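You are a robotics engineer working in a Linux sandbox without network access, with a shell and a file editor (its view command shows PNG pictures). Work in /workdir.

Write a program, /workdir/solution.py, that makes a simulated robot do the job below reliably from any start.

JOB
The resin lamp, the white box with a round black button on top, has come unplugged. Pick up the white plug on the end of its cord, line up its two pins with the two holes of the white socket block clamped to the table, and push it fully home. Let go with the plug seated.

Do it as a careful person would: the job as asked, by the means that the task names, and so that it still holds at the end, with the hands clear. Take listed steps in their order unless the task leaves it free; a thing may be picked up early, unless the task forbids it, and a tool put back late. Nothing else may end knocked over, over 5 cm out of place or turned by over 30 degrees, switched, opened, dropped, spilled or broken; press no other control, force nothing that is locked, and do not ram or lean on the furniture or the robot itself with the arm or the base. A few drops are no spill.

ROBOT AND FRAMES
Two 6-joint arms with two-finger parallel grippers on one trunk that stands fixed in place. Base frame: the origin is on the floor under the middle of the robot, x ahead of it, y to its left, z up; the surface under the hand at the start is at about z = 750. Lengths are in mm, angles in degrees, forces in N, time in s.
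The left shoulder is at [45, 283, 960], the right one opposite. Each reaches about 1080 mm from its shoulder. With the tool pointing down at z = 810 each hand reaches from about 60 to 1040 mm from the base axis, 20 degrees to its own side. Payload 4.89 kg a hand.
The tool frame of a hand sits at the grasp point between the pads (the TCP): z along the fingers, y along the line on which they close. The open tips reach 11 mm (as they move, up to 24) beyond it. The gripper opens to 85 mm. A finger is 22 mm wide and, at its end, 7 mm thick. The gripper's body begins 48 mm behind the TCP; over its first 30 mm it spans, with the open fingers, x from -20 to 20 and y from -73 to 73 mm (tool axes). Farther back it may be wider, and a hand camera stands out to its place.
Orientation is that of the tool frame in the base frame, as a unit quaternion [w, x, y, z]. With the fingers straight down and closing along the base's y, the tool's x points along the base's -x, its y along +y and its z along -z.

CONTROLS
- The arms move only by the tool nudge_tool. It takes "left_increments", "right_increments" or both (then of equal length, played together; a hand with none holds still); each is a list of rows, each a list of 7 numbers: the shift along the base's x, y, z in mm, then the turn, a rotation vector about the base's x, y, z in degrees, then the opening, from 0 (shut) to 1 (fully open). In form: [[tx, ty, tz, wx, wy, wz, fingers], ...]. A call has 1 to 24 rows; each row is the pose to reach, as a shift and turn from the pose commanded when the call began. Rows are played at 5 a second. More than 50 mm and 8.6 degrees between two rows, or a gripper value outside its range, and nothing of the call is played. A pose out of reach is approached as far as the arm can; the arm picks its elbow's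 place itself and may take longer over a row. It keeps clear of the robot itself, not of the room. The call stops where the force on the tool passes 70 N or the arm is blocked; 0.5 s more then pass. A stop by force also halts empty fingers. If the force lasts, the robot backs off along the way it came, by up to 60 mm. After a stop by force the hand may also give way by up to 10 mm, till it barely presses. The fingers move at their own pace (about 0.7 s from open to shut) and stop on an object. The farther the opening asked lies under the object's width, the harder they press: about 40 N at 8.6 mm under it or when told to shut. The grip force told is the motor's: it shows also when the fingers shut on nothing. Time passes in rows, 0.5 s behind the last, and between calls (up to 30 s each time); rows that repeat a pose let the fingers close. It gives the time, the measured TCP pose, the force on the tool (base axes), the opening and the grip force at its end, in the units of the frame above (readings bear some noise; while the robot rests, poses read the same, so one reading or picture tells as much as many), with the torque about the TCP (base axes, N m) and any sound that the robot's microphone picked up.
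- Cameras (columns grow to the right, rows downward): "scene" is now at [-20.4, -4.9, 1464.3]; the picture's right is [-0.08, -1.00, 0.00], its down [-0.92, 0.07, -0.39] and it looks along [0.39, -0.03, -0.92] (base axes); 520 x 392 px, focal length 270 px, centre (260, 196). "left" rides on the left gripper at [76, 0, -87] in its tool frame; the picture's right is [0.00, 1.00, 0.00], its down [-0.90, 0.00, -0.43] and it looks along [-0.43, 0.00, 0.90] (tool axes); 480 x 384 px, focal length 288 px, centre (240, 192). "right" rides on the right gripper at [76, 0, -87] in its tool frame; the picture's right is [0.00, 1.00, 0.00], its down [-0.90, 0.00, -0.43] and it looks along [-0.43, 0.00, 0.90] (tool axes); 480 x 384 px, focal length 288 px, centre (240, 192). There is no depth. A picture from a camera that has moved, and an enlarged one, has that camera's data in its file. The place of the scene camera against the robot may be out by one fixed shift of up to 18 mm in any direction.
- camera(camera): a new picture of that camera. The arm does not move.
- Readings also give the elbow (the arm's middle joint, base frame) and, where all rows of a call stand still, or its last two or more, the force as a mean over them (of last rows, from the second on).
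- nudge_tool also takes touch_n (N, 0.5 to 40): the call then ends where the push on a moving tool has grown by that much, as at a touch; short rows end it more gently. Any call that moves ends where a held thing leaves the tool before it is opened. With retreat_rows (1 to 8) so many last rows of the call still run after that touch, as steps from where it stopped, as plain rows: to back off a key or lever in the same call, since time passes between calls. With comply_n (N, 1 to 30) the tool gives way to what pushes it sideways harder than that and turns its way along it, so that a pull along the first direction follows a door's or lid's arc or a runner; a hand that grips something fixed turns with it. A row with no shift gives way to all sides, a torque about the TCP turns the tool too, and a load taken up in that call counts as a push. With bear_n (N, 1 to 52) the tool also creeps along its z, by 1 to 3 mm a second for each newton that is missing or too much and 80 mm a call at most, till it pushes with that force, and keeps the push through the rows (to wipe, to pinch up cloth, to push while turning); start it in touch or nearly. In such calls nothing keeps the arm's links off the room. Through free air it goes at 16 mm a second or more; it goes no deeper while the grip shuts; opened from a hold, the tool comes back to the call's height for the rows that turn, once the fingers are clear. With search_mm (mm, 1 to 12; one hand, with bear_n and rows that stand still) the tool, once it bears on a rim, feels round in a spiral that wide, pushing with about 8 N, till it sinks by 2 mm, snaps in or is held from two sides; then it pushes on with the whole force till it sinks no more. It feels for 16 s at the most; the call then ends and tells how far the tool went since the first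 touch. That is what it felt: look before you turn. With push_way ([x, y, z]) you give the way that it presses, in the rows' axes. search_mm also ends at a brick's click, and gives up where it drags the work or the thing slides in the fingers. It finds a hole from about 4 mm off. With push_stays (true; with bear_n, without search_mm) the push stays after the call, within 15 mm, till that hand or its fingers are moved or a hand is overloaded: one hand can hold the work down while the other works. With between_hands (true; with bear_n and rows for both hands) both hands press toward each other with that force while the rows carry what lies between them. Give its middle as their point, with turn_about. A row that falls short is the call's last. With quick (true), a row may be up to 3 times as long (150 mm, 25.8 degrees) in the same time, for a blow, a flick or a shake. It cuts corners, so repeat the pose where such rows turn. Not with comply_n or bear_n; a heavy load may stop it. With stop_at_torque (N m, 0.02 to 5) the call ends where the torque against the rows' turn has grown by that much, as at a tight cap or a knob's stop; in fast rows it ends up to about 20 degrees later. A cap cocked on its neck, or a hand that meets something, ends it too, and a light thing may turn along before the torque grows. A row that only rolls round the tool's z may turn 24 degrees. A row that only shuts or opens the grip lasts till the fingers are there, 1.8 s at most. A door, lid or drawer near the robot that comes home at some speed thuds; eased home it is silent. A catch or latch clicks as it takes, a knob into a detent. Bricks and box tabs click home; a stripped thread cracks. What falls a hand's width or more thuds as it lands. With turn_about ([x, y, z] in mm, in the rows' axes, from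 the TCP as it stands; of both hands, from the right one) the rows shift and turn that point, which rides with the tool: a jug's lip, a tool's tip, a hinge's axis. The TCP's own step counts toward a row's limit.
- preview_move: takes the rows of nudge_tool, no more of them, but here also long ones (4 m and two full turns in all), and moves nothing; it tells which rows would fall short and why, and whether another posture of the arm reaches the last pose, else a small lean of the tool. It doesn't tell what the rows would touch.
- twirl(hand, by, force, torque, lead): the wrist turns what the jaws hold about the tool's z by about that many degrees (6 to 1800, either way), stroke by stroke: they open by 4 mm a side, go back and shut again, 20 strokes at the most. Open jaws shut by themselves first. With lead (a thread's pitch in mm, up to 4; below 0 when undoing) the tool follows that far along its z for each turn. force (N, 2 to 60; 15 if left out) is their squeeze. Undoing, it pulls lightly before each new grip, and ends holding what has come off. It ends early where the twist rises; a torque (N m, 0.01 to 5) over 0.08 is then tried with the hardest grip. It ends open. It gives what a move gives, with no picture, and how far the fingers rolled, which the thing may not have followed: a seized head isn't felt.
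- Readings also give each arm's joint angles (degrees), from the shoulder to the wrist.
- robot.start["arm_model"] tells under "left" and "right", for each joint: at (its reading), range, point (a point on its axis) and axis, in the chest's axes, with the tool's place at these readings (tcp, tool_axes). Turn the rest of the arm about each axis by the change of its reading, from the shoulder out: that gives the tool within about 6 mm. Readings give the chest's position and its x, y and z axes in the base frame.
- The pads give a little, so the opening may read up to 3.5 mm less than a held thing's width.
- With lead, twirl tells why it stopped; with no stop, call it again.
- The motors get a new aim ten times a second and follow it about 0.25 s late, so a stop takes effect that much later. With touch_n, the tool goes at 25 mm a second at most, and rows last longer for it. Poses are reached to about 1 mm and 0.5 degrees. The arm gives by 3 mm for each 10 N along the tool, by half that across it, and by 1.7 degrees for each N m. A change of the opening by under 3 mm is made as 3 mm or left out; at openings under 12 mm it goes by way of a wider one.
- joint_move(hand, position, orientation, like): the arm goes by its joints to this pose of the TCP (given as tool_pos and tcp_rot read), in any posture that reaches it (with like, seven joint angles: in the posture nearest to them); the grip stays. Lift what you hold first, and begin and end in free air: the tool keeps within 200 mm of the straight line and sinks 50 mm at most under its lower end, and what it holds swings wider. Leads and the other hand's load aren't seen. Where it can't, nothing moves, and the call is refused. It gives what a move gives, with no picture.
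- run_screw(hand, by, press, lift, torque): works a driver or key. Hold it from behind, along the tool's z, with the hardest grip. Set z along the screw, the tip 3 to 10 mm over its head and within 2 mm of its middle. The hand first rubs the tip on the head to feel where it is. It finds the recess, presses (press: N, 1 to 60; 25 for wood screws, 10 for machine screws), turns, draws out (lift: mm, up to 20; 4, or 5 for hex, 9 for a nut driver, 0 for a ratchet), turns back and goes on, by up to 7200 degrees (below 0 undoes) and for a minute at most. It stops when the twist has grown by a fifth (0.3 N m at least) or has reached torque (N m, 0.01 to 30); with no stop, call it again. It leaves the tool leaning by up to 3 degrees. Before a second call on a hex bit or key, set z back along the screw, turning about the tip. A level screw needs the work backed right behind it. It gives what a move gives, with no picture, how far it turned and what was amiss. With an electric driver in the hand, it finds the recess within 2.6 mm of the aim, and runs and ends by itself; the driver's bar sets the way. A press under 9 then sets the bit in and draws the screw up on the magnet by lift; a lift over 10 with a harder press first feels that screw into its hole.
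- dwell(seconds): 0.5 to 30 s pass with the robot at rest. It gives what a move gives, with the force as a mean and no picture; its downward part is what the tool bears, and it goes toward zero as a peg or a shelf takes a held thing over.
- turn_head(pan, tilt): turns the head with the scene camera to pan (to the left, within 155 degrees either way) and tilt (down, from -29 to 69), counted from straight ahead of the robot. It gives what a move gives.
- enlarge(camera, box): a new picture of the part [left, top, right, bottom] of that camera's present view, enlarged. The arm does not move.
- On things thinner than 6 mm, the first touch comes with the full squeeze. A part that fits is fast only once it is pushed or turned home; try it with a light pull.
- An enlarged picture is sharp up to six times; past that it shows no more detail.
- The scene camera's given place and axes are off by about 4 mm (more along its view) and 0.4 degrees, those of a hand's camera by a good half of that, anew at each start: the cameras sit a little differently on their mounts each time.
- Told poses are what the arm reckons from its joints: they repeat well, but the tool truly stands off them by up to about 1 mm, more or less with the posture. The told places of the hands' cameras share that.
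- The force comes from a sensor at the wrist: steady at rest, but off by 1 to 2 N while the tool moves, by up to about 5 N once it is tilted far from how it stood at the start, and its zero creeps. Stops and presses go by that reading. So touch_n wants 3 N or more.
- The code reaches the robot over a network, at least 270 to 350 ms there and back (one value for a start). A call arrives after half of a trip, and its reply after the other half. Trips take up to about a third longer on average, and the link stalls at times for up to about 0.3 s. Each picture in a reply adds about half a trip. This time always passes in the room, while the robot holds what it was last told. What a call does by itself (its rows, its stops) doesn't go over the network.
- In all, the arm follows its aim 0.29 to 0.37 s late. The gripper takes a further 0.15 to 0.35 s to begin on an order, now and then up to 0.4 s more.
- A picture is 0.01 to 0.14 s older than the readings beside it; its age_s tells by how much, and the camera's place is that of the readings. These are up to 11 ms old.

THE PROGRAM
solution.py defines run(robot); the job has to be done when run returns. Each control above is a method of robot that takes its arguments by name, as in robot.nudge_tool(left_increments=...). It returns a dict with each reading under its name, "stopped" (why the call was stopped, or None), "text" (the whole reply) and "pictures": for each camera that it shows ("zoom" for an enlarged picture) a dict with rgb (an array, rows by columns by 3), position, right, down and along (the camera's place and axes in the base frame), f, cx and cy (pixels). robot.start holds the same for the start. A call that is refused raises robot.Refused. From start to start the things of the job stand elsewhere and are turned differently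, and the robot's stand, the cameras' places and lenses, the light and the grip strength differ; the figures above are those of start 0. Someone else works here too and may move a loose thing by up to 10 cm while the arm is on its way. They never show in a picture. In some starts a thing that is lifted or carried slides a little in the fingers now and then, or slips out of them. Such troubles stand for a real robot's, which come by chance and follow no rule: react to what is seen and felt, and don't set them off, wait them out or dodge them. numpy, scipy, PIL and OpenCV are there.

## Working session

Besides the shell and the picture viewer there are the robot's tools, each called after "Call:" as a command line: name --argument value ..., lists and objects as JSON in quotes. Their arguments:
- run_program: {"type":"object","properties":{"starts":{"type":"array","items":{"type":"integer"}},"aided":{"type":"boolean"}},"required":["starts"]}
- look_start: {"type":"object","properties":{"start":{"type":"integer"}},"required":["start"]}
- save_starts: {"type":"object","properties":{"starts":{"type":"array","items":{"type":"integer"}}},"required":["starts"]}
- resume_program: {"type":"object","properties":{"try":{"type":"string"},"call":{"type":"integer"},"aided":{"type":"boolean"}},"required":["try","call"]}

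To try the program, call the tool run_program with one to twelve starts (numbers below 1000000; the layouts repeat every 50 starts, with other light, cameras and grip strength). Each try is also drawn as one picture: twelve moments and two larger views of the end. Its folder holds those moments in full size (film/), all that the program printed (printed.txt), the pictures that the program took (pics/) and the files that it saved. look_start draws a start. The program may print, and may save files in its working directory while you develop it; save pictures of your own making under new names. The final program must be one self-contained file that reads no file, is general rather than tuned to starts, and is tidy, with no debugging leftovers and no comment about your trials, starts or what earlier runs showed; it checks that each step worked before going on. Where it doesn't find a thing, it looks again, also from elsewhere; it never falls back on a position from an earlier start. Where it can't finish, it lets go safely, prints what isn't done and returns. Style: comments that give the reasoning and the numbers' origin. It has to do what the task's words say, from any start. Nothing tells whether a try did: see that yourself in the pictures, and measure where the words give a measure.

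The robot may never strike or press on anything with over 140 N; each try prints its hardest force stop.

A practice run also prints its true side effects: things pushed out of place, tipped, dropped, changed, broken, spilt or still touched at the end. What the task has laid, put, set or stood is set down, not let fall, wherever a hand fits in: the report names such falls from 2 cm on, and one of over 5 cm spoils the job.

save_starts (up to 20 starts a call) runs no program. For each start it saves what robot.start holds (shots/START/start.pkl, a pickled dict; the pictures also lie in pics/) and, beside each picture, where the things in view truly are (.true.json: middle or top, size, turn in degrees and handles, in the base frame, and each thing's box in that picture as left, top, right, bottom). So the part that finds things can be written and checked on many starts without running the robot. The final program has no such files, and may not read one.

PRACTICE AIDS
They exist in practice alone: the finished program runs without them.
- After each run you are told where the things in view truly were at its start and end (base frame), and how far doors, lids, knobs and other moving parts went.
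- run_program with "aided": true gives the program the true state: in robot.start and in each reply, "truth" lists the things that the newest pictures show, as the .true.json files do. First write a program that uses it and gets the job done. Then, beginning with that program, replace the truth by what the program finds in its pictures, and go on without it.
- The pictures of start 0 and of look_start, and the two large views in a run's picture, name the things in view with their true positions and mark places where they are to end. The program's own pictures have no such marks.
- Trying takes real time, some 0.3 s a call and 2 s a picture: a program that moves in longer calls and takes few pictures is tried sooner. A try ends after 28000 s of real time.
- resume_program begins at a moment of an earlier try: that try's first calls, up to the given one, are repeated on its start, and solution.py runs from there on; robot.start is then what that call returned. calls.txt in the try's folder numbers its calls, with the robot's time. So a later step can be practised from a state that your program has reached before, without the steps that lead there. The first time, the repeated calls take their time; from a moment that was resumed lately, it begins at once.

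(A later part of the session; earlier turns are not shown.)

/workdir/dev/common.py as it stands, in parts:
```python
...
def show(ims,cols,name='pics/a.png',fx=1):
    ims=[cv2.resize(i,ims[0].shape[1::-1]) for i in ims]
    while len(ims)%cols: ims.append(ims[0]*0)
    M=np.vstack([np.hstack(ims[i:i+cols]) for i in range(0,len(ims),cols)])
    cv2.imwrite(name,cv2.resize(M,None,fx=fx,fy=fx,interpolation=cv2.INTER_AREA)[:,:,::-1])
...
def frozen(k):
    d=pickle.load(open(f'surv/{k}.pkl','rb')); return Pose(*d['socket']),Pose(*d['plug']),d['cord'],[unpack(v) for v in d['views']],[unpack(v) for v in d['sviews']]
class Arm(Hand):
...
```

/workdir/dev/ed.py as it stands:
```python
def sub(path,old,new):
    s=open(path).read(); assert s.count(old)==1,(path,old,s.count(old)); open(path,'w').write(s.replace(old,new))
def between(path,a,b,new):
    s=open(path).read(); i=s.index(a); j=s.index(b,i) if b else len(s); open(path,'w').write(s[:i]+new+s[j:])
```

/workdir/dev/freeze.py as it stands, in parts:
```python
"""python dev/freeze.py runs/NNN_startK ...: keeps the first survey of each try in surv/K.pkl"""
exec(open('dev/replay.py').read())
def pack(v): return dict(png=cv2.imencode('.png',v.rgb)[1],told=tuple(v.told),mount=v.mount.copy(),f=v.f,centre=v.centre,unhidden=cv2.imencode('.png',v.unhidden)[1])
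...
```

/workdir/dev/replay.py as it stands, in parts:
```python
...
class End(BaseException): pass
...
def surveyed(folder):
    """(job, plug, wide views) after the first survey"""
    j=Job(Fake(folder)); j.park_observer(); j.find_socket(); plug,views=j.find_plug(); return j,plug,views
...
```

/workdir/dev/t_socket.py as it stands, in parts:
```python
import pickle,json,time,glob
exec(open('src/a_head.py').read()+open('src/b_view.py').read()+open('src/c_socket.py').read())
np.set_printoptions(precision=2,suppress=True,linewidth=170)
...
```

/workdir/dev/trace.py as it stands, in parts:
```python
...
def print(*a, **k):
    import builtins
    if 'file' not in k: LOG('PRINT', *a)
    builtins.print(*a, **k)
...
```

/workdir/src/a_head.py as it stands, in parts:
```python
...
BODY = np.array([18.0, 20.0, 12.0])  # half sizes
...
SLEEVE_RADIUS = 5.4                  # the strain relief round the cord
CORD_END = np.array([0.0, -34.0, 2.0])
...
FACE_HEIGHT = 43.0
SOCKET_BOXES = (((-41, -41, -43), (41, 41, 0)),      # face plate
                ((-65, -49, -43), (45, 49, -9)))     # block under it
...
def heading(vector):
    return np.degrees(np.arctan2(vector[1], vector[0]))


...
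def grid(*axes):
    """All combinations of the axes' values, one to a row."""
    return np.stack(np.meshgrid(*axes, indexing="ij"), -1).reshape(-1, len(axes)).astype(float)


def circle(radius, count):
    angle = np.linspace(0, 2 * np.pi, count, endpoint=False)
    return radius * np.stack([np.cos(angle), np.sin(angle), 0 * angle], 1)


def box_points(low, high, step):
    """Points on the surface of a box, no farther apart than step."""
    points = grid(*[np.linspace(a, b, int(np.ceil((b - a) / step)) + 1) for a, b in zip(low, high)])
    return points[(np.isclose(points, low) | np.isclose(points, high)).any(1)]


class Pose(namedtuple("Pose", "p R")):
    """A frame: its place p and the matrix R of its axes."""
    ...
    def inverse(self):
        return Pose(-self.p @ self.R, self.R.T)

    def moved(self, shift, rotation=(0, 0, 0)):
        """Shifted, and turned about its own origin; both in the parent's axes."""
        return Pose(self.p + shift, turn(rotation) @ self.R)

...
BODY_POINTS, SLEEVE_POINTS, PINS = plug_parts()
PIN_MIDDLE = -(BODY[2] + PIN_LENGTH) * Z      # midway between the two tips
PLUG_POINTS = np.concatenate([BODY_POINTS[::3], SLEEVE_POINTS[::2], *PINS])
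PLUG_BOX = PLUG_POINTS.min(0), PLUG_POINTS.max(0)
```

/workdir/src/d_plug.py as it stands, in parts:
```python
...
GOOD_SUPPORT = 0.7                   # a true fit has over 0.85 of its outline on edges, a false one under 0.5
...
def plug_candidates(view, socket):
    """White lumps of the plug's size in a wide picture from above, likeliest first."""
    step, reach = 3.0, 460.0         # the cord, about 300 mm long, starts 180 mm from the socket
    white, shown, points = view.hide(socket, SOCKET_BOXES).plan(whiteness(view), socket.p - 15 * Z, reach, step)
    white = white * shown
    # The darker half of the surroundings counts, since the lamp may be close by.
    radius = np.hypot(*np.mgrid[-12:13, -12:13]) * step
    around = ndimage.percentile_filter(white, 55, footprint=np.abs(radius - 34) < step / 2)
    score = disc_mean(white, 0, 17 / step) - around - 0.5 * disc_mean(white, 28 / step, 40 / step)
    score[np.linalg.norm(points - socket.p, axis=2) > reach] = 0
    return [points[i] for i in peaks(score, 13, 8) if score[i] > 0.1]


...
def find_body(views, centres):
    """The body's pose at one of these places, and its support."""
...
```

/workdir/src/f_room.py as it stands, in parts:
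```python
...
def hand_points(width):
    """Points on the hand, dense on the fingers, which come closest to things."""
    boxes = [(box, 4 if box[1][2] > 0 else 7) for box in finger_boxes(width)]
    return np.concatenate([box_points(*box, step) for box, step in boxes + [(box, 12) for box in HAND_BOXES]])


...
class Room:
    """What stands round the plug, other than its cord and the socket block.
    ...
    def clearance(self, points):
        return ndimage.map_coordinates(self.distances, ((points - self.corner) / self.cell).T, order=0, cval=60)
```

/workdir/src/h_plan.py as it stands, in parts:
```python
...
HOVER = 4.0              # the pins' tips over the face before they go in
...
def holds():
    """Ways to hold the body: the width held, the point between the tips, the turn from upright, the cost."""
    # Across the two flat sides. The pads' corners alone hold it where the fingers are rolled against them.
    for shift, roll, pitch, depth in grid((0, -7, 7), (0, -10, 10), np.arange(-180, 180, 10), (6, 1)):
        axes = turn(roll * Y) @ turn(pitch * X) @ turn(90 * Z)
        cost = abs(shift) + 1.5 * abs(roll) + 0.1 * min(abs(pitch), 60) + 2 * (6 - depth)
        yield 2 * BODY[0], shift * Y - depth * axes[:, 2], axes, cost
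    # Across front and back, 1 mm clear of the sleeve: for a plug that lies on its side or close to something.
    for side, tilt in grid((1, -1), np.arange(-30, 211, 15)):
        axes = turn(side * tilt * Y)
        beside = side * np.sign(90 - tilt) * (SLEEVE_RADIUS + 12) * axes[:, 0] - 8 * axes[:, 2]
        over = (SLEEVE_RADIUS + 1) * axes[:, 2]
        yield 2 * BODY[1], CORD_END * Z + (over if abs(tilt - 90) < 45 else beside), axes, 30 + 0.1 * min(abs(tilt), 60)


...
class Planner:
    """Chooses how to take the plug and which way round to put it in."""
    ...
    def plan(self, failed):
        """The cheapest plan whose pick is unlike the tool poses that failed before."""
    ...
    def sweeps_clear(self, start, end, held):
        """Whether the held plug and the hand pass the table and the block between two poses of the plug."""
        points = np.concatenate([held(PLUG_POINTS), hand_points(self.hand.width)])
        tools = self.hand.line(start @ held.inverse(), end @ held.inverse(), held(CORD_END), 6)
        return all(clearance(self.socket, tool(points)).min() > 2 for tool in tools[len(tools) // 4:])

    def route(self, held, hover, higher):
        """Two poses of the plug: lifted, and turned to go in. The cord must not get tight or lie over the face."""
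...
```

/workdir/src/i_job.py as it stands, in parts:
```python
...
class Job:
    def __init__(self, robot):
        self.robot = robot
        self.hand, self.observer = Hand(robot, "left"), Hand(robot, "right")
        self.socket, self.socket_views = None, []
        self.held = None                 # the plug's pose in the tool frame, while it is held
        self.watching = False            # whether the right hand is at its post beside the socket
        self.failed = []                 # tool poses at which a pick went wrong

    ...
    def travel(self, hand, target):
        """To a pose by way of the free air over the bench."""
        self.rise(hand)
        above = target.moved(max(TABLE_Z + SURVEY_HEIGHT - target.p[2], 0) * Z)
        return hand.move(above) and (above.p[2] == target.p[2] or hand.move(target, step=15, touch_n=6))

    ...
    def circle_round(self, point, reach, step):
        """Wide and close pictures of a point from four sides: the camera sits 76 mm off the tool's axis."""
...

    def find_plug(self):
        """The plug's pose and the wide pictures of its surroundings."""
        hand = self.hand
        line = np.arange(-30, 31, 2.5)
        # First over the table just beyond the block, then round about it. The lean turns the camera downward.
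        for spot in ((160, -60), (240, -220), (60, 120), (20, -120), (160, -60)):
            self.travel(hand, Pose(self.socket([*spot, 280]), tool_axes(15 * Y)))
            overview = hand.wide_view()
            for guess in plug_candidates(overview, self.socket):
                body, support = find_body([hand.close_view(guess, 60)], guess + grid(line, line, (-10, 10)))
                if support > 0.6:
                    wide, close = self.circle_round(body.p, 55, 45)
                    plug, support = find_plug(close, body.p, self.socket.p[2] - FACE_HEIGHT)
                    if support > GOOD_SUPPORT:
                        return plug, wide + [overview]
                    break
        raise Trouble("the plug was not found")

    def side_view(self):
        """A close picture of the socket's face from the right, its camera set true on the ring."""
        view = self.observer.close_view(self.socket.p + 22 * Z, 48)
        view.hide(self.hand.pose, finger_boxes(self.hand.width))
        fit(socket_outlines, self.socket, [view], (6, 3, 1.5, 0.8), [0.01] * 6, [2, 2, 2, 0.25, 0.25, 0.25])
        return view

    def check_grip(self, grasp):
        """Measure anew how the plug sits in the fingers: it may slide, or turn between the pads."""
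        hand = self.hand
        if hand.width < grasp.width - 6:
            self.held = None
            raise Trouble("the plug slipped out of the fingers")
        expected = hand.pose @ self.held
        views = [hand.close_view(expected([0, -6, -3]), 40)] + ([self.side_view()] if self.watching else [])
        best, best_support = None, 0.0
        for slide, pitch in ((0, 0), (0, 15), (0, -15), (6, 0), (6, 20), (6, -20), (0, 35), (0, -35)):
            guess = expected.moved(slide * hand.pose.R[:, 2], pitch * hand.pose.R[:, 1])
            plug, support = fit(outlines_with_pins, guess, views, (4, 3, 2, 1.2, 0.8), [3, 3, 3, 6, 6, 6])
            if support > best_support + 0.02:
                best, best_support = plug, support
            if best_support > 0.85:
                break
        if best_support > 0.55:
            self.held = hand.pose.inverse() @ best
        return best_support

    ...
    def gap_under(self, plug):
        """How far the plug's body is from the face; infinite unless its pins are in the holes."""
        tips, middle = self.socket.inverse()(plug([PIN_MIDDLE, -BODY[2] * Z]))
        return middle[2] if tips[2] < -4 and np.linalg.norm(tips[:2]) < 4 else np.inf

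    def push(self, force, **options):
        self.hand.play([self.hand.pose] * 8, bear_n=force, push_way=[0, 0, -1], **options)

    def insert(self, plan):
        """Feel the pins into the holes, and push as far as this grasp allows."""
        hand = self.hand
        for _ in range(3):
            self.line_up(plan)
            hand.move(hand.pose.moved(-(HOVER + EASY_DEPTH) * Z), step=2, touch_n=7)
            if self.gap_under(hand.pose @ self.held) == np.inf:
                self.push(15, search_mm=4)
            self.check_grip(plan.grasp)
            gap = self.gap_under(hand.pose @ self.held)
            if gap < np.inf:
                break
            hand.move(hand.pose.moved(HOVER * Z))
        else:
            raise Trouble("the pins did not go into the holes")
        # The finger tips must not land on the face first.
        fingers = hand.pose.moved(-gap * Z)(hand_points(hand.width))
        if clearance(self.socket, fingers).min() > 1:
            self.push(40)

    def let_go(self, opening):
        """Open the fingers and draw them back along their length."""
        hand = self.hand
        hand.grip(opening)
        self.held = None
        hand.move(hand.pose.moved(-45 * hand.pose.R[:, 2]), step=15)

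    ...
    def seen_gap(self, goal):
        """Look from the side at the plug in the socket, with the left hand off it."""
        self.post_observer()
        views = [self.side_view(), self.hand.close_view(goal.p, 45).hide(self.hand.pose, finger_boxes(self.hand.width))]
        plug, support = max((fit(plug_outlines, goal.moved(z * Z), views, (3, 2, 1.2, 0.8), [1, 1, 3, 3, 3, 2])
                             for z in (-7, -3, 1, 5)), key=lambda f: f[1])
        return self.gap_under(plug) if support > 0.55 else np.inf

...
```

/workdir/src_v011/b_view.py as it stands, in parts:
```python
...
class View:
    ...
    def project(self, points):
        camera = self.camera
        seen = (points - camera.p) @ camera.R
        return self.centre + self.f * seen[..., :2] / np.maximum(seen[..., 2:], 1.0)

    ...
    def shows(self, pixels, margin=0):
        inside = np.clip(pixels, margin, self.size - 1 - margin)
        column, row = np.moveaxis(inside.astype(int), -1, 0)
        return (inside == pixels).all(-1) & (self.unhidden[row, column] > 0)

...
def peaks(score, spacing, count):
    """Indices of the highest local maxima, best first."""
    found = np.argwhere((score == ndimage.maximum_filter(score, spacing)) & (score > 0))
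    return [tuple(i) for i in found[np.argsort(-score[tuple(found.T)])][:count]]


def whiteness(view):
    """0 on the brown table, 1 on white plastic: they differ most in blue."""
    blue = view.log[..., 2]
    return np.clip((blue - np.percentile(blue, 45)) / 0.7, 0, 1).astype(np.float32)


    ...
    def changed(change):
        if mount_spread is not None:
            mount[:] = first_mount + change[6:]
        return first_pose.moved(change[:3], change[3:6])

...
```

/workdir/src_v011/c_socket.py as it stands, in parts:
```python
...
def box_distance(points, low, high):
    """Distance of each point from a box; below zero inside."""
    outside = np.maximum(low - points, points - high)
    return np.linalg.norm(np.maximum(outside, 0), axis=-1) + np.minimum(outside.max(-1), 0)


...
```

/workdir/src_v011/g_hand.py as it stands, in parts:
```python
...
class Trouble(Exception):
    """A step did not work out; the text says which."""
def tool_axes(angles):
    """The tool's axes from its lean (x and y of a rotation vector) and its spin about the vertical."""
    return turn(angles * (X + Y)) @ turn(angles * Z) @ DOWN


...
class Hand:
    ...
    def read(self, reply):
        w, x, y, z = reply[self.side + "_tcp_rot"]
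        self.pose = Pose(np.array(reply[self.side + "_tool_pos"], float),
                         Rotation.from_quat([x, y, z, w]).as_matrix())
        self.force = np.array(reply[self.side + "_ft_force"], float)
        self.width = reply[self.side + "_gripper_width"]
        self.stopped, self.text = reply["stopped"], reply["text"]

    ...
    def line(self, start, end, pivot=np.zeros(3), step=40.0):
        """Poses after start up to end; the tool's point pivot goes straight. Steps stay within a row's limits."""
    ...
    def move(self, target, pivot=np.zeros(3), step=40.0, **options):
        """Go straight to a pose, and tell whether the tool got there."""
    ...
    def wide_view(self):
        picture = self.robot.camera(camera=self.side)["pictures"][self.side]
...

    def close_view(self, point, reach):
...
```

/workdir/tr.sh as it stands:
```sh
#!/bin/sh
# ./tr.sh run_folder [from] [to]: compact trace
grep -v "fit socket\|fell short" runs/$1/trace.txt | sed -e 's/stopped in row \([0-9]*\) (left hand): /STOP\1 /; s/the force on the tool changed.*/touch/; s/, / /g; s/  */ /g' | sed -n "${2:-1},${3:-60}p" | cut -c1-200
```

```bash
cd /workdir && ./tr.sh 012_start4 1 32; echo; ./tr.sh 012_start10 1 40; echo; ./tr.sh 012_start13 1 40; echo; ./tr.sh 012_start24 1 22; tail -1 runs/012_start24/trace.txt; du -sh runs
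```

```text
 22.4 socket True [355. 109.2 793. ] hd0.1 z[-0. 0.] mount [ 0.1 1.1 1.2 -0. -0.2 -0.1]
 30.8 look [411. 36. 778.] 0.96
 55.0 find_plug [411.4 36.4 778. ] [411.3 36.6 778.2] hd172.0 z[-40.8 -4.8] 0.95
 55.0 plan caught True 108 bulge -7 w 40.0 54.0 cost 35.5 0.0 tips [-14.7 0. -10.2] pick [ 6.4 -30.5 -2.6] place [ 15. 0. -89.9] cord 0 True
 71.8 #40 l 8 {'touch_n': 6} [386.7 26.7 852.6] F [2.2 -1.5 -0.1] T [0.16 0.27 0.2] w 54.3 0.0 
 71.8 fit plug_outlines 0.98 [-1.1 -0.5 0.7] 
 75.7 #42 l 7 {'touch_n': 6} [416.1 33.3 801.7] F [1.5 -1.5 -0.2] T [0.18 0.18 0.18] w 54.3 0.1 
 78.0 #43 l 1 {} [416.0 33.2 801.9] F [1.7 -1.6 0.0] T [0.17 0.22 0.18] w 39.9 39.9 
 78.0 grip 0.89 slid [ 0.3 0.8 -0.6] [-0.4 0.6 -0. ] tips [ 77.5 -71.1 -35.9] tilt [-41.3 -5.1] hd 171.7 
 80.6 #45 l 7 {'touch_n': 14} [416.2 32.7 807.6] F [1.3 -6.6 -0.1] T [-0.11 0.27 0.27] w 39.9 39.7 STOP2 touch
 80.6 grip 0.96 slid [ 0.6 1.1 -0.3] [0.6 1. 0.5] tips [ 75.6 -71.8 -30.7] tilt [-40. -2.7] hd 166.7 
 83.0 #47 l 6 {'touch_n': 14} [416.4 32.5 808.1] F [2.2 -2.1 -1.2] T [0.01 0.3 0.17] w 40.3 40.0 STOP2 touch
 83.0 grip 0.93 slid [ 0.9 1.1 -0.2] [1. 1.7 1.4] tips [ 75.3 -72.4 -30.2] tilt [-40. -1.5] hd 166.3 
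 85.8 #49 l 7 {'touch_n': 20} [416.2 31.8 814.9] F [6.2 -1.3 3.6] T [0.14 0.22 0.03] w 40.3 39.4 STOP2 touch
 85.8 grip 0.95 slid [ 0.5 1.4 -0.9] [0.8 1.4 1.6] tips [ 74.8 -73.4 -24.1] tilt [-38.8 0.4] hd 161.7 
 90.0 #51 l 7 {'touch_n': 20} [399.0 62.7 846.1] F [-1.0 -2.9 -8.5] T [-0.32 0.5 0.16] w 40.3 39.3 
 90.0 grip 0.99 slid [ 0.2 1. -0.8] [0. 1.2 1.7] tips [ 50.1 -34. 7.1] tilt [-25.9 2.5] hd 131.7 
 93.3 #53 l 10 {'touch_n': 20} [383.1 87.8 843.9] F [0.7 -1.1 -2.9] T [-0.03 0.39 0.09] w 40.3 39.9 
 93.3 grip 0.99 slid [-0.4 0.8 -0.7] [0.1 1.4 1.9] tips [28.6 -1.4 7.7] tilt [-0.7 0.6] hd 90.0 
 100.8 #56 r 4 {'touch_n': 6} [353.8 -82.5 922.8] F [1.9 -0.7 1.3] T [0.02 0.18 0.17] w 85.1 0.1 
 100.8 grip 0.97 slid [-0.6 0.7 -1.3] [-0.5 0.7 2.1] tips [29. -1.1 7.1] tilt [-1.3 -0.1] hd 90.2 side
 104.0 #59 l 3 {'touch_n': 14} [355.4 88.9 841.2] F [2.9 -0.3 -1.4] T [-0.07 0.3 0.09] w 40.3 40.0 
 104.0 grip 0.95 slid [-0.4 0.9 -1.9] [-0.6 1. 2.1] tips [0.2 0.1 3.9] tilt [-0.2 0. ] hd 90.2 side
 107.4 #62 l 10 {'touch_n': 7} [354.8 88.6 831.3] F [1.5 -0.5 0.6] T [-0.01 0.13 0.1] w 40.3 39.5 STOP9 touch
 107.4 grip 0.92 slid [-0.3 0.8 -1.7] [0.1 0.8 2. ] tips [-0.5 -0. -5.9] tilt [ 0.3 -0.1] hd 90.1 side
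 111.5 seen_gap inf
 111.5 PRINT Starting over: the plug did not stay in the socket.
 127.6 look [ 748. -118. 791.] 0.64
 153.0 find_plug [ 748.4 -118.3 790.7] [ 769.4 -135.8 765. ] hd148.4 z[43.3 22.4] 0.41
 168.3 look [763. 5. 803.] 0.76
 192.7 find_plug [763.5 4.9 803. ] [784.3 19.7 765.2] hd96.5 z[57. 4.2] 0.37
 208.0 look [736. 258. 768.] 0.71

 21.7 socket True [305.4 60. 792.9] hd-0.2 z[-0. 0.] mount [-1.5 1. -0.9 -0.1 -0.1 0.1]
 30.3 look [534. 41. 783.] 0.99
 55.6 find_plug [533.8 40.9 782.8] [533.2 41.6 780.9] hd-164.8 z[-0.8 -0.7] 0.95
 55.6 plan caught False 318 bulge -117 w 40.0 62.0 cost 30.0 0.0 tips [17.4 0. -6. ] pick [ 0.7 -0.8 15.3] place [-0. -0. 89.8] cord 180 True
 73.2 #40 l 8 {'touch_n': 6} [515.4 36.0 857.5] F [-0.1 0.1 -0.3] T [-0.02 0.0 0.0] w 62.4 0.1 
 73.2 fit plug_outlines 0.99 [-0.9 -0.1 0.6] 
 77.2 #42 l 7 {'touch_n': 6} [514.8 36.6 798.2] F [-0.3 0.3 -0.4] T [-0.06 -0.03 0.0] w 62.4 0.0 
 79.5 #43 l 1 {} [514.8 36.5 798.3] F [-0.3 0.2 -0.5] T [-0.03 -0.04 0.01] w 40.0 43.6 
 79.5 grip 0.81 slid [-0.4 -0.5 -0.9] [ 0.1 1.2 -0.9] tips [227.9 -16.6 -42.8] tilt [-2.1 -1. ] hd -165.3 
 85.3 #45 l 8 {'touch_n': 7} [514.6 36.9 899.9] F [-0.8 -1.3 -2.0] T [-0.01 -0.04 0.02] w 40.0 43.9 
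 85.3 grip 0.81 slid [-0.3 -0.5 -0.7] [-0.2 0.7 -0.7] tips [227.1 -16.4 58.9] tilt [-1.4 -1. ] hd -165.1 
 95.3 #47 l 18 {'touch_n': 7} [307.1 42.5 900.4] F [0.5 -0.3 -1.8] T [0.02 -0.05 0.02] w 40.0 44.0 
 95.3 grip 0.79 slid [-0.7 0.2 -0.9] [-0.3 0.9 -0.7] tips [ 1.8 0.5 58.7] tilt [ 0.1 -0.3] hd -90.5 
 103.0 #50 r 4 {'touch_n': 6} [306.9 -131.0 924.3] F [1.0 0.8 -2.2] T [0.18 0.12 0.17] w 85.3 0.1 
 103.0 grip 0.81 slid [-0.7 0.2 -0.9] [-0.1 1.2 -0.9] tips [ 1.9 0.7 58.7] tilt [-0.1 -0.5] hd -90.8 side
 107.3 #53 l 5 {'touch_n': 14} [304.0 42.6 846.3] F [-0.2 0.7 -0.8] T [0.0 0.07 -0.01] w 40.0 44.2 
 107.3 grip 0.86 slid [-0.9 0.6 -1. ] [-0.2 -0.6 -1.1] tips [-0.9 -0.3 4.3] tilt [-0. 1.6] hd -90.5 side
 109.6 #56 l 2 {'touch_n': 14} [305.6 41.4 845.5] F [-0.7 0.6 -0.9] T [0.0 0.01 -0.03] w 40.0 44.3 
 109.6 grip 0.82 slid [-0.5 0.2 -1.1] [ 0. -1. -0.8] tips [-0.1 -0.8 3.9] tilt [0.2 0.5] hd -89.6 side
 112.0 #59 l 2 {'touch_n': 14} [305.4 41.5 845.4] F [-0.3 0.7 -0.8] T [-0.02 0.05 -0.02] w 40.0 44.2 
 112.0 grip 0.85 slid [-0.8 0.4 -1.2] [-0. -0.8 -1.1] tips [0.4 0.1 3.9] tilt [-0.2 -0.2] hd -90.5 side
 115.6 #62 l 10 {'touch_n': 7} [305.0 41.4 835.2] F [-0.5 0.2 -1.2] T [0.01 0.12 -0.03] w 40.0 44.1 STOP9 touch
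 115.6 grip 0.77 slid [-0.4 0.4 -0.7] [-0.1 -0.8 -0.8] tips [-0.2 -0.4 -5.9] tilt [-0.1 -0.1] hd -90.1 side
 119.3 #65 l 8 {'bear_n': 40 'push_way': [0 0 -1]} [305.1 40.8 822.2] F [-9.9 3.6 40.2] T [0.38 0.37 0.07] w 40.0 44.1 ['heard: snap']
 123.5 seen_gap -0.22
 123.5 PRINT The plug is home.
 129.3 cpu 8

 23.5 socket True [254.4 59.4 792.9] hd-0.0 z[0. 0.] mount [ 0.3 0.6 -2. -0.1 0. 0.1]
 32.3 look [324. 64. 783.] 0.92
 57.0 find_plug [324.2 64.1 783.2] [324.4 64.5 780.9] hd16.8 z[-0.7 2.2] 0.88
 57.0 plan caught True 30 bulge -1 w 40.0 62.0 cost 30.0 0.0 tips [17.4 0. -6. ] pick [-2.2 -0.7 16.8] place [-0. 0. 90.] cord 0 True
 73.7 #40 l 8 {'touch_n': 6} [340.4 72.4 857.5] F [0.1 -0.2 0.7] T [0.04 0.01 0.0] w 62.4 0.0 
 73.7 fit plug_outlines 0.97 [ 0.1 -0. 1. ] 
 77.6 #42 l 7 {'touch_n': 6} [341.1 70.5 798.5] F [-0.3 0.0 0.6] T [0.02 -0.03 0.02] w 62.4 0.0 
 80.0 #43 l 1 {} [341.0 70.7 798.8] F [-0.3 -1.4 3.1] T [-0.03 0.01 0.03] w 40.0 43.0 
 80.0 grip 0.97 slid [-0.7 -0.5 -0.8] [-0.4 -0.1 -0.4] tips [ 69.8 2.9 -42.4] tilt [-0.4 3.3] hd 16.7 
 84.1 #45 l 6 {'touch_n': 14} [329.1 106.0 845.4] F [-1.8 -2.0 -6.6] T [0.3 -0.12 -0.03] w 40.0 43.1 
 84.1 grip 0.94 slid [-0.5 -0.6 -0.5] [-0.4 -0.2 -0.6] tips [58. 38.7 4.4] tilt [-0.5 2.6] hd 16.4 
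 88.0 #47 l 12 {'touch_n': 14} [280.0 77.2 847.9] F [-1.0 -1.0 -3.2] T [0.05 0.17 -0.08] w 40.0 43.4 
 88.0 grip 0.93 slid [-0.6 -0.1 -1.8] [ 0.8 -2.6 -0.9] tips [25.4 0.8 5.6] tilt [ 0.8 -2.1] hd 89.5 
 96.4 #50 r 4 {'touch_n': 6} [253.7 -132.9 924.5] F [0.6 0.1 0.7] T [-0.12 0.02 -0.01] w 85.2 0.1 
 96.4 grip 0.77 slid [-0.4 0.1 -2.9] [ 0.4 -6. -0.6] tips [25.4 2.8 4.6] tilt [ 0.4 -5.5] hd 89.8 side
 100.6 #53 l 3 {'touch_n': 14} [253.8 79.5 846.2] F [0.4 -1.0 -2.0] T [0.12 0.02 0.0] w 40.0 43.0 
 100.6 grip 0.83 slid [-0.5 0.2 -3.5] [ 0.4 -5. -0.4] tips [-0.4 -0.1 3.9] tilt [-0.1 0.7] hd 90.1 side
 104.2 #56 l 10 {'touch_n': 7} [254.0 80.0 837.6] F [2.4 0.0 0.0] T [0.06 -0.21 0.05] w 40.0 43.3 STOP8 touch
 104.2 grip 0.85 slid [-0.5 0.3 -3. ] [ 0.6 -2.3 -0.8] tips [ 0. -1.1 -4.1] tilt [-0.4 3.4] hd 89.8 side
 107.7 #59 l 8 {'bear_n': 40 'push_way': [0 0 -1]} [254.5 79.9 823.0] F [-3.4 6.5 32.7] T [-0.03 0.15 0.05] w 40.0 43.4 ['heard: snap']
 111.7 seen_gap -0.05
 111.7 PRINT The plug is home.
 117.8 cpu 6

 23.8 socket True [254.9 59.2 792.9] hd0.1 z[-0. 0.] mount [-0.8 1.4 -1.9 -0. -0.1 -0. ]
 33.1 look [ 650. -160. 793.] 0.72
 60.9 find_plug [ 650.1 -160.4 792.9] [ 670.4 -167.9 788.7] hd-116.2 z[54.9 -1.7] 0.46
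 77.0 look [669. -43. 793.] 0.71
 103.7 find_plug [669. -42.7 792.8] [689.5 -33.8 761.3] hd-12.5 z[-47.6 -10.5] 0.4
 120.3 look [636. 209. 768.] 0.71
 149.3 find_plug [636.2 208.6 767.7] [616.7 218.2 742.9] hd-149.4 z[56.5 -0.7] 0.42
 164.1 look [559. 68. 770.] 0.53
 164.1 look [518. 76. 760.] 0.62
 193.7 find_plug [518. 76. 760.5] [527.4 71.3 747.9] hd7.9 z[-46.9 3.9] 0.46
 209.5 look [ 655. -163. 787.] 0.67
 237.9 find_plug [ 655.1 -163.2 787.1] [ 674.8 -183.8 774.9] hd-3.0 z[13.1 24.9] 0.44
 237.9 PRINT Starting over: the plug was not found.
 256.6 look [ 650. -162. 789.] 0.63
 284.1 find_plug [ 650.4 -162.1 788.5] [ 670.6 -167.5 785.4] hd-118.1 z[54.4 -5.5] 0.41
 300.1 look [669. -43. 793.] 0.7
 328.9 find_plug [669. -42.9 793.2] [689.6 -34. 761.3] hd169.4 z[47.7 10.1] 0.4
 345.6 look [616. 208. 789.] 0.66
 374.8 find_plug [616.3 208.2 788.5] [615.4 218.3 766.2] hd167.1 z[-55.5 -1. ] 0.36
 389.5 look [559. 65. 765.] 0.53
 389.5 look [518. 74. 760.] 0.66
 419.4 find_plug [518.5 73.9 760.4] [528. 68.5 757.5] hd-90.1 z[45. 0.5] 0.46
1314.1 cpu 252
1.7G	runs
```

```bash
cd /workdir
cat > dev/t_over.py <<'E'
exec(open('dev/replay.py').read())
ims=[]
_pc=plug_candidates
def plug_candidates(v,S):
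    r=_pc(v,S); im=v.rgb.copy()
    for i,p in enumerate(r):
        q=v.project(p).astype(int); cv2.circle(im,tuple(map(int,q)),14,(255,0,0),1); cv2.putText(im,str(i),(int(q[0])+12,int(q[1])),0,.5,(255,255,0),1)
    ims.append(im); ims.append(np.repeat((whiteness(v)*255).astype(np.uint8)[...,None],3,2)); raise End()
for f in sys.argv[1:]:
    try: surveyed(f)
    except End: pass
show(ims,2)
E
python dev/t_over.py runs/012_start24 runs/012_start4; rm -rf runs/010_* runs/011_start{4,5,13,24,26}/{pics,replies.pkl} runs/012_start{4,24}/pics; df -h . | tail -1
```

```text
/dev/vda        252G  2.3G   79G   3% /
```

View /workdir/pics/a.png

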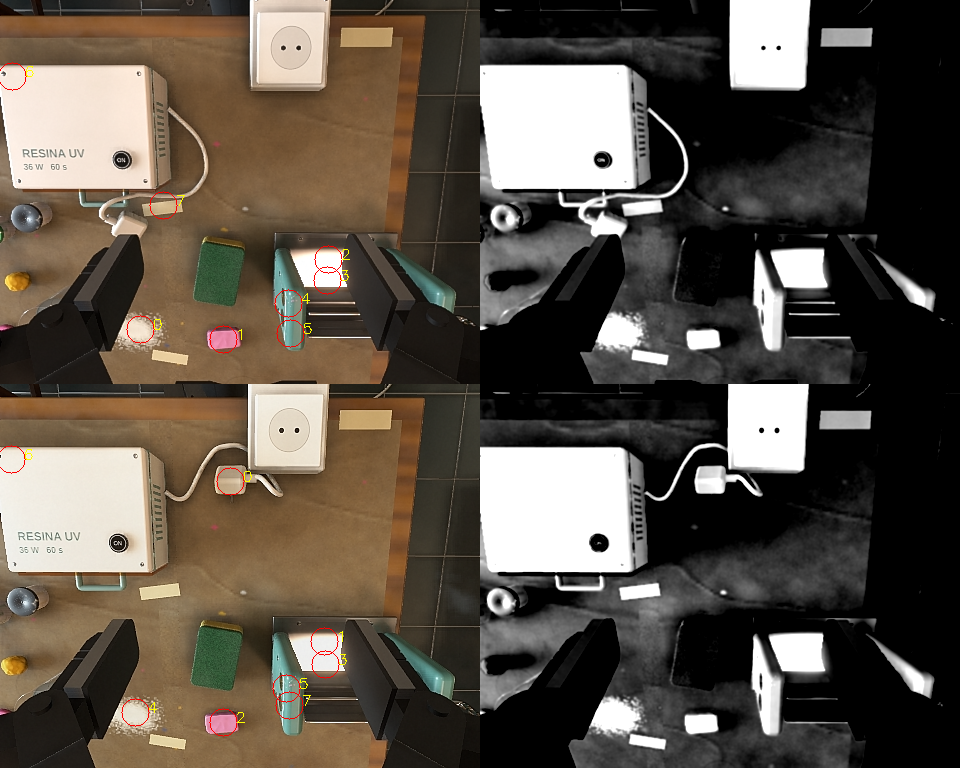

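```bash
cd /workdir && cat > dev/t_route.py <<'E'
exec(open('dev/common.py').read())
for k in sys.argv[1:]:
    S,plug,cord,views,sv=frozen(k); P=Planner(Arm(),S,plug,cord,Room(views,S,plug,cord)); p=P.plan([]); h=P.hand; h.pose=p.pick; h.width=p.grasp.width; held=p.grasp.tool.inverse()
    t=time.time(); way,stage=P.route(held,p.goal.moved(16*Z),0); print(k,'t %.1f'%(time.time()-t),'via',S.inverse()(way.p).round(),'end',S.inverse()(way(CORD_END)).round(),'hd',round(heading(way.R[:,0])),'cord',S.inverse()(cord[::3]).round().astype(int).tolist())
    stub=CORD_END-np.arange(0,21,5)[:,None]*Y
    for name,pts in (('plug',held(PLUG_POINTS)),('hand',hand_points(h.width)),('stub',held(stub))):
        print(' ',name,np.array([min(box_distance(S.inverse()(t(pts)),*b).min() for b in SOCKET_BOXES) for t in [h.pose]+h.line(h.pose,way@held.inverse(),held(CORD_END),6)]).round(1))
E
python dev/t_route.py 4 13 26
```

```text
4 t 0.7 via [ 51. -43.  37.] end [ 68. -16.  50.] hd 138 cord [[55, -39, -9], [65, -27, 0], [76, -15, 0], [76, -6, -16], [67, -7, -31], [54, -15, -40]]
  plug [ 3.7  0.9  0.7  3.2  3.1  5.   8.4 11.4 12.7 14.2 14.3 17.3]
  hand [14.6 17.4 20.  22.7 25.1 27.3 29.6 31.5 31.3 32.2 32.6 33.3]
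  stub [10.2 12.6 16.5 19.1 22.6 26.8 31.3 36.1 41.1 46.2 51.3 56.5]
13 t 0.0 via [58. 40. 37.] end [68.  8. 41.] hd 17 cord [[80, -27, -8], [85, -44, -7]]
  plug [4.2 3.5 2.5 2.1 4.2 3.6 5.6 6.4 6.8 8.3 8.3 9.6]
  hand [23.  22.1 21.1 20.3 20.5 21.6 23.8 26.1 28.6 32.  35.9 40.2]
  stub [34.7 34.  34.  34.6 35.7 36.3 37.3 38.8 40.8 43.2 45.9 48.9]
26 t 0.1 via [27. 55. 38.] end [52. 32. 39.] hd 48 cord [[42, 59, -10], [52, 45, -4], [60, 31, -9], [64, 16, -18], [68, 1, -27], [63, -10, -40], [48, -19, -43]]
  plug [5.9 4.1 4.2 3.  5.  5.5 7.3 6.7 7.  9.5 9.6]
  hand [ 9.1  6.7  6.3  5.9  8.8  8.4 10.9 15.2 20.1 25.  30. ]
  stub [ 5.5  5.6  9.1 11.1 13.  16.4 20.8 25.8 30.8 35.8 40.9]
```

```bash
cd /workdir && python - <<'E'
exec(open('dev/ed.py').read())
sub('src/a_head.py','np.concatenate([BODY_POINTS[::3], SLEEVE_POINTS[::2], *PINS])','np.concatenate([box_points(-BODY, BODY, 6), SLEEVE_POINTS[::2], *PINS])')
sub('src/h_plan.py','''        return all(clearance(self.socket, tool(points)).min() > 2 for tool in tools[len(tools) // 4:])
''','''        # What is closer than 3 mm to begin with must just not come closer still.
        least = np.minimum(clearance(self.socket, (start @ held.inverse())(points)) - 0.5, 3)
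        return all((clearance(self.socket, tool(points)) > least).all() for tool in tools)
''')
sub('src/h_plan.py','''        beside = side * np.sign(90 - tilt) * (SLEEVE_RADIUS + 12) * axes[:, 0] - 8 * axes[:, 2]
''','''        depth = 8 - tilt / 3 * (0 < tilt < 45)       # keeps the pad's corner over the body's underside
        beside = side * np.sign(90 - tilt) * (SLEEVE_RADIUS + 12) * axes[:, 0] - depth * axes[:, 2]
''')
sub('src/h_plan.py','abs(tilt - 90) < 45','abs(tilt - 90) <= 45')
sub('src/h_plan.py','axes, 30 + 0.1','axes, 15 + 0.1')
between('src/i_job.py','        line = np.arange(-30, 31, 2.5)','    def side_view','''        rejected = []
        # The lean turns the camera downward. The fingers hide the far side, so it stands well forward.
        for spot in ((290, -60), (330, -200), (200, 120), (150, -150), (290, -60)):
            self.travel(hand, Pose(self.socket([*spot, 300]), tool_axes(25 * Y)))
            overview = hand.wide_view()
            guess = self.likeliest_place(overview, rejected)
            if guess is not None:
                wide, close = self.circle_round(guess, 55, 45)
                plug, support = find_plug(close, guess, self.socket.p[2] - FACE_HEIGHT)
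                if support > GOOD_SUPPORT:
                    self.last_seen = [plug.p]
                    return plug, wide + [overview]
                rejected.append(guess)
        raise Trouble("the plug was not found")

''')
sub('src/i_job.py','''    def find_plug(self):''','''    def likeliest_place(self, overview, rejected):
        """Look closely at each place where the plug may be; the one that looks most like it, or None."""
        line = np.arange(-30, 31, 2.5)
        # On the white block the plug makes no white lump of its own.
        on_block = self.socket(grid((-35, 15), (-22, 22), (20,)))
        best, best_support = None, 0.65
        for guess in (*self.last_seen, *plug_candidates(overview, self.socket), *on_block):
            if overview.shows(overview.project(guess)):
                body, support = find_body([self.hand.close_view(guess, 60)], guess + grid(line, line, (-10, 10)))
                if support > 0.87:
                    return body.p
                if support > best_support and all(np.linalg.norm(body.p - place) > 40 for place in rejected):
                    best, best_support = body.p, support
        return best

    def find_plug(self):''')
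sub('src/i_job.py','''        self.failed = [] ''','''        self.last_seen = []              # the plug's last known place, once there is one
        self.failed = [] ''')
sub('src/i_job.py','''            self.held = hand.pose.inverse() @ best
''','''            self.held, self.last_seen = hand.pose.inverse() @ best, [best.p]
''')
sub('src/i_job.py','tips[2] < -4 and','tips[2] < -2.5 and')
between('src/i_job.py','            gap = self.gap_under(hand.pose @ self.held)\n            if gap < np.inf:','    def let_go','''            if self.gap_under(hand.pose @ self.held) < np.inf:
                return self.push(40)
            hand.move(hand.pose.moved(HOVER * Z))
        raise Trouble("the pins did not go into the holes")

''')
sub('src/i_job.py','for z in (-7, -3, 1, 5))','for z in (-7, -3, 1, 5, 9))')
sub('src/d_plug.py','step, reach = 3.0, 460.0 ','step, reach = 3.0, 420.0 ')
sub('src/d_plug.py','peaks(score, 13, 8)','peaks(score, 19, 8)')
E
python dev/t_route.py 4 13 26; ./build.sh dev/trace.py
cat > tr.sh <<'E'
#!/bin/sh
# ./tr.sh run_folder [from] [to]: compact trace
grep -v "fit socket\|fell short" runs/$1/trace.txt | sed -e 's/stopped in row \([0-9]*\) (left hand): /STOP\1 /; s/the force on the tool changed.*/touch/; s/, / /g; s/  */ /g' | sed -n "${2:-1},${3:-60}p" | cut -c1-200
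E
cat > br.sh <<'E'
#!/bin/sh
# ./br.sh run_number: brief trace of all tries of a run
for d in runs/$1_start*; do echo "== $d"; grep "look\|find_plug\|plan \|stopped in\|heard\|seen_gap\|PRINT\|grip 0\.[0-6]" $d/trace.txt | sed -e 's/stopped in row \([0-9]*\) (left hand): /STOP\1 /; s/the force on the tool changed.*/touch/; s/, / /g; s/  */ /g; s/ T \[[^]]*\]//; s/find_plug \[[^]]*\]/found/; s/.push_way.: \[0 0 -1\]//' | head -${2:-16} | cut -c1-170; done
E
chmod +x br.sh
```

```text
4 t 1.0 via [ 67. -75.  37.] end [ 84. -48.  50.] hd 138 cord [[55, -39, -9], [65, -27, 0], [76, -15, 0], [76, -6, -16], [67, -7, -31], [54, -15, -40]]
  plug [ 1.9  1.9  2.   4.5  8.4 13.  16.9 20.6 24.2 27.7 31.5 35.4]
  hand [14.6 19.1 23.4 27.5 31.8 36.3 41.  45.7 50.  54.5 59.1 62.1]
  stub [10.2 13.9 18.8 23.2 27.7 32.6 37.9 43.4 48.9 54.6 60.3 66.1]
13 t 0.2 via [74. 40. 37.] end [84.  8. 41.] hd 17 cord [[80, -27, -8], [85, -44, -7]]
  plug [ 1.8  2.3  2.7  3.2  4.1  7.6  8.6 10.8 14.4 19.  21.8 23.8]
  hand [23.  23.5 24.  24.6 25.9 27.9 30.6 33.9 37.7 41.4 45.2 49.3]
  stub [34.7 35.5 36.8 38.6 40.8 43.  45.1 47.4 50.  52.9 56.  59.3]
26 t 0.2 via [27. 71. 38.] end [52. 48. 39.] hd 48 cord [[42, 59, -10], [52, 45, -4], [60, 31, -9], [64, 16, -18], [68, 1, -27], [63, -10, -40], [48, -19, -43]]
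  plug [ 5.9  5.1  4.1  3.2  6.1  9.  10.8 14.7 19.2 21.5]
  hand [17.8 17.3 17.5 17.9 20.  23.3 26.5 29.5 33.3 37.5]
  stub [ 5.5  7.  11.  14.9 17.8 21.8 26.3 31.1 36.2 41.5]
1267 solution.py
```

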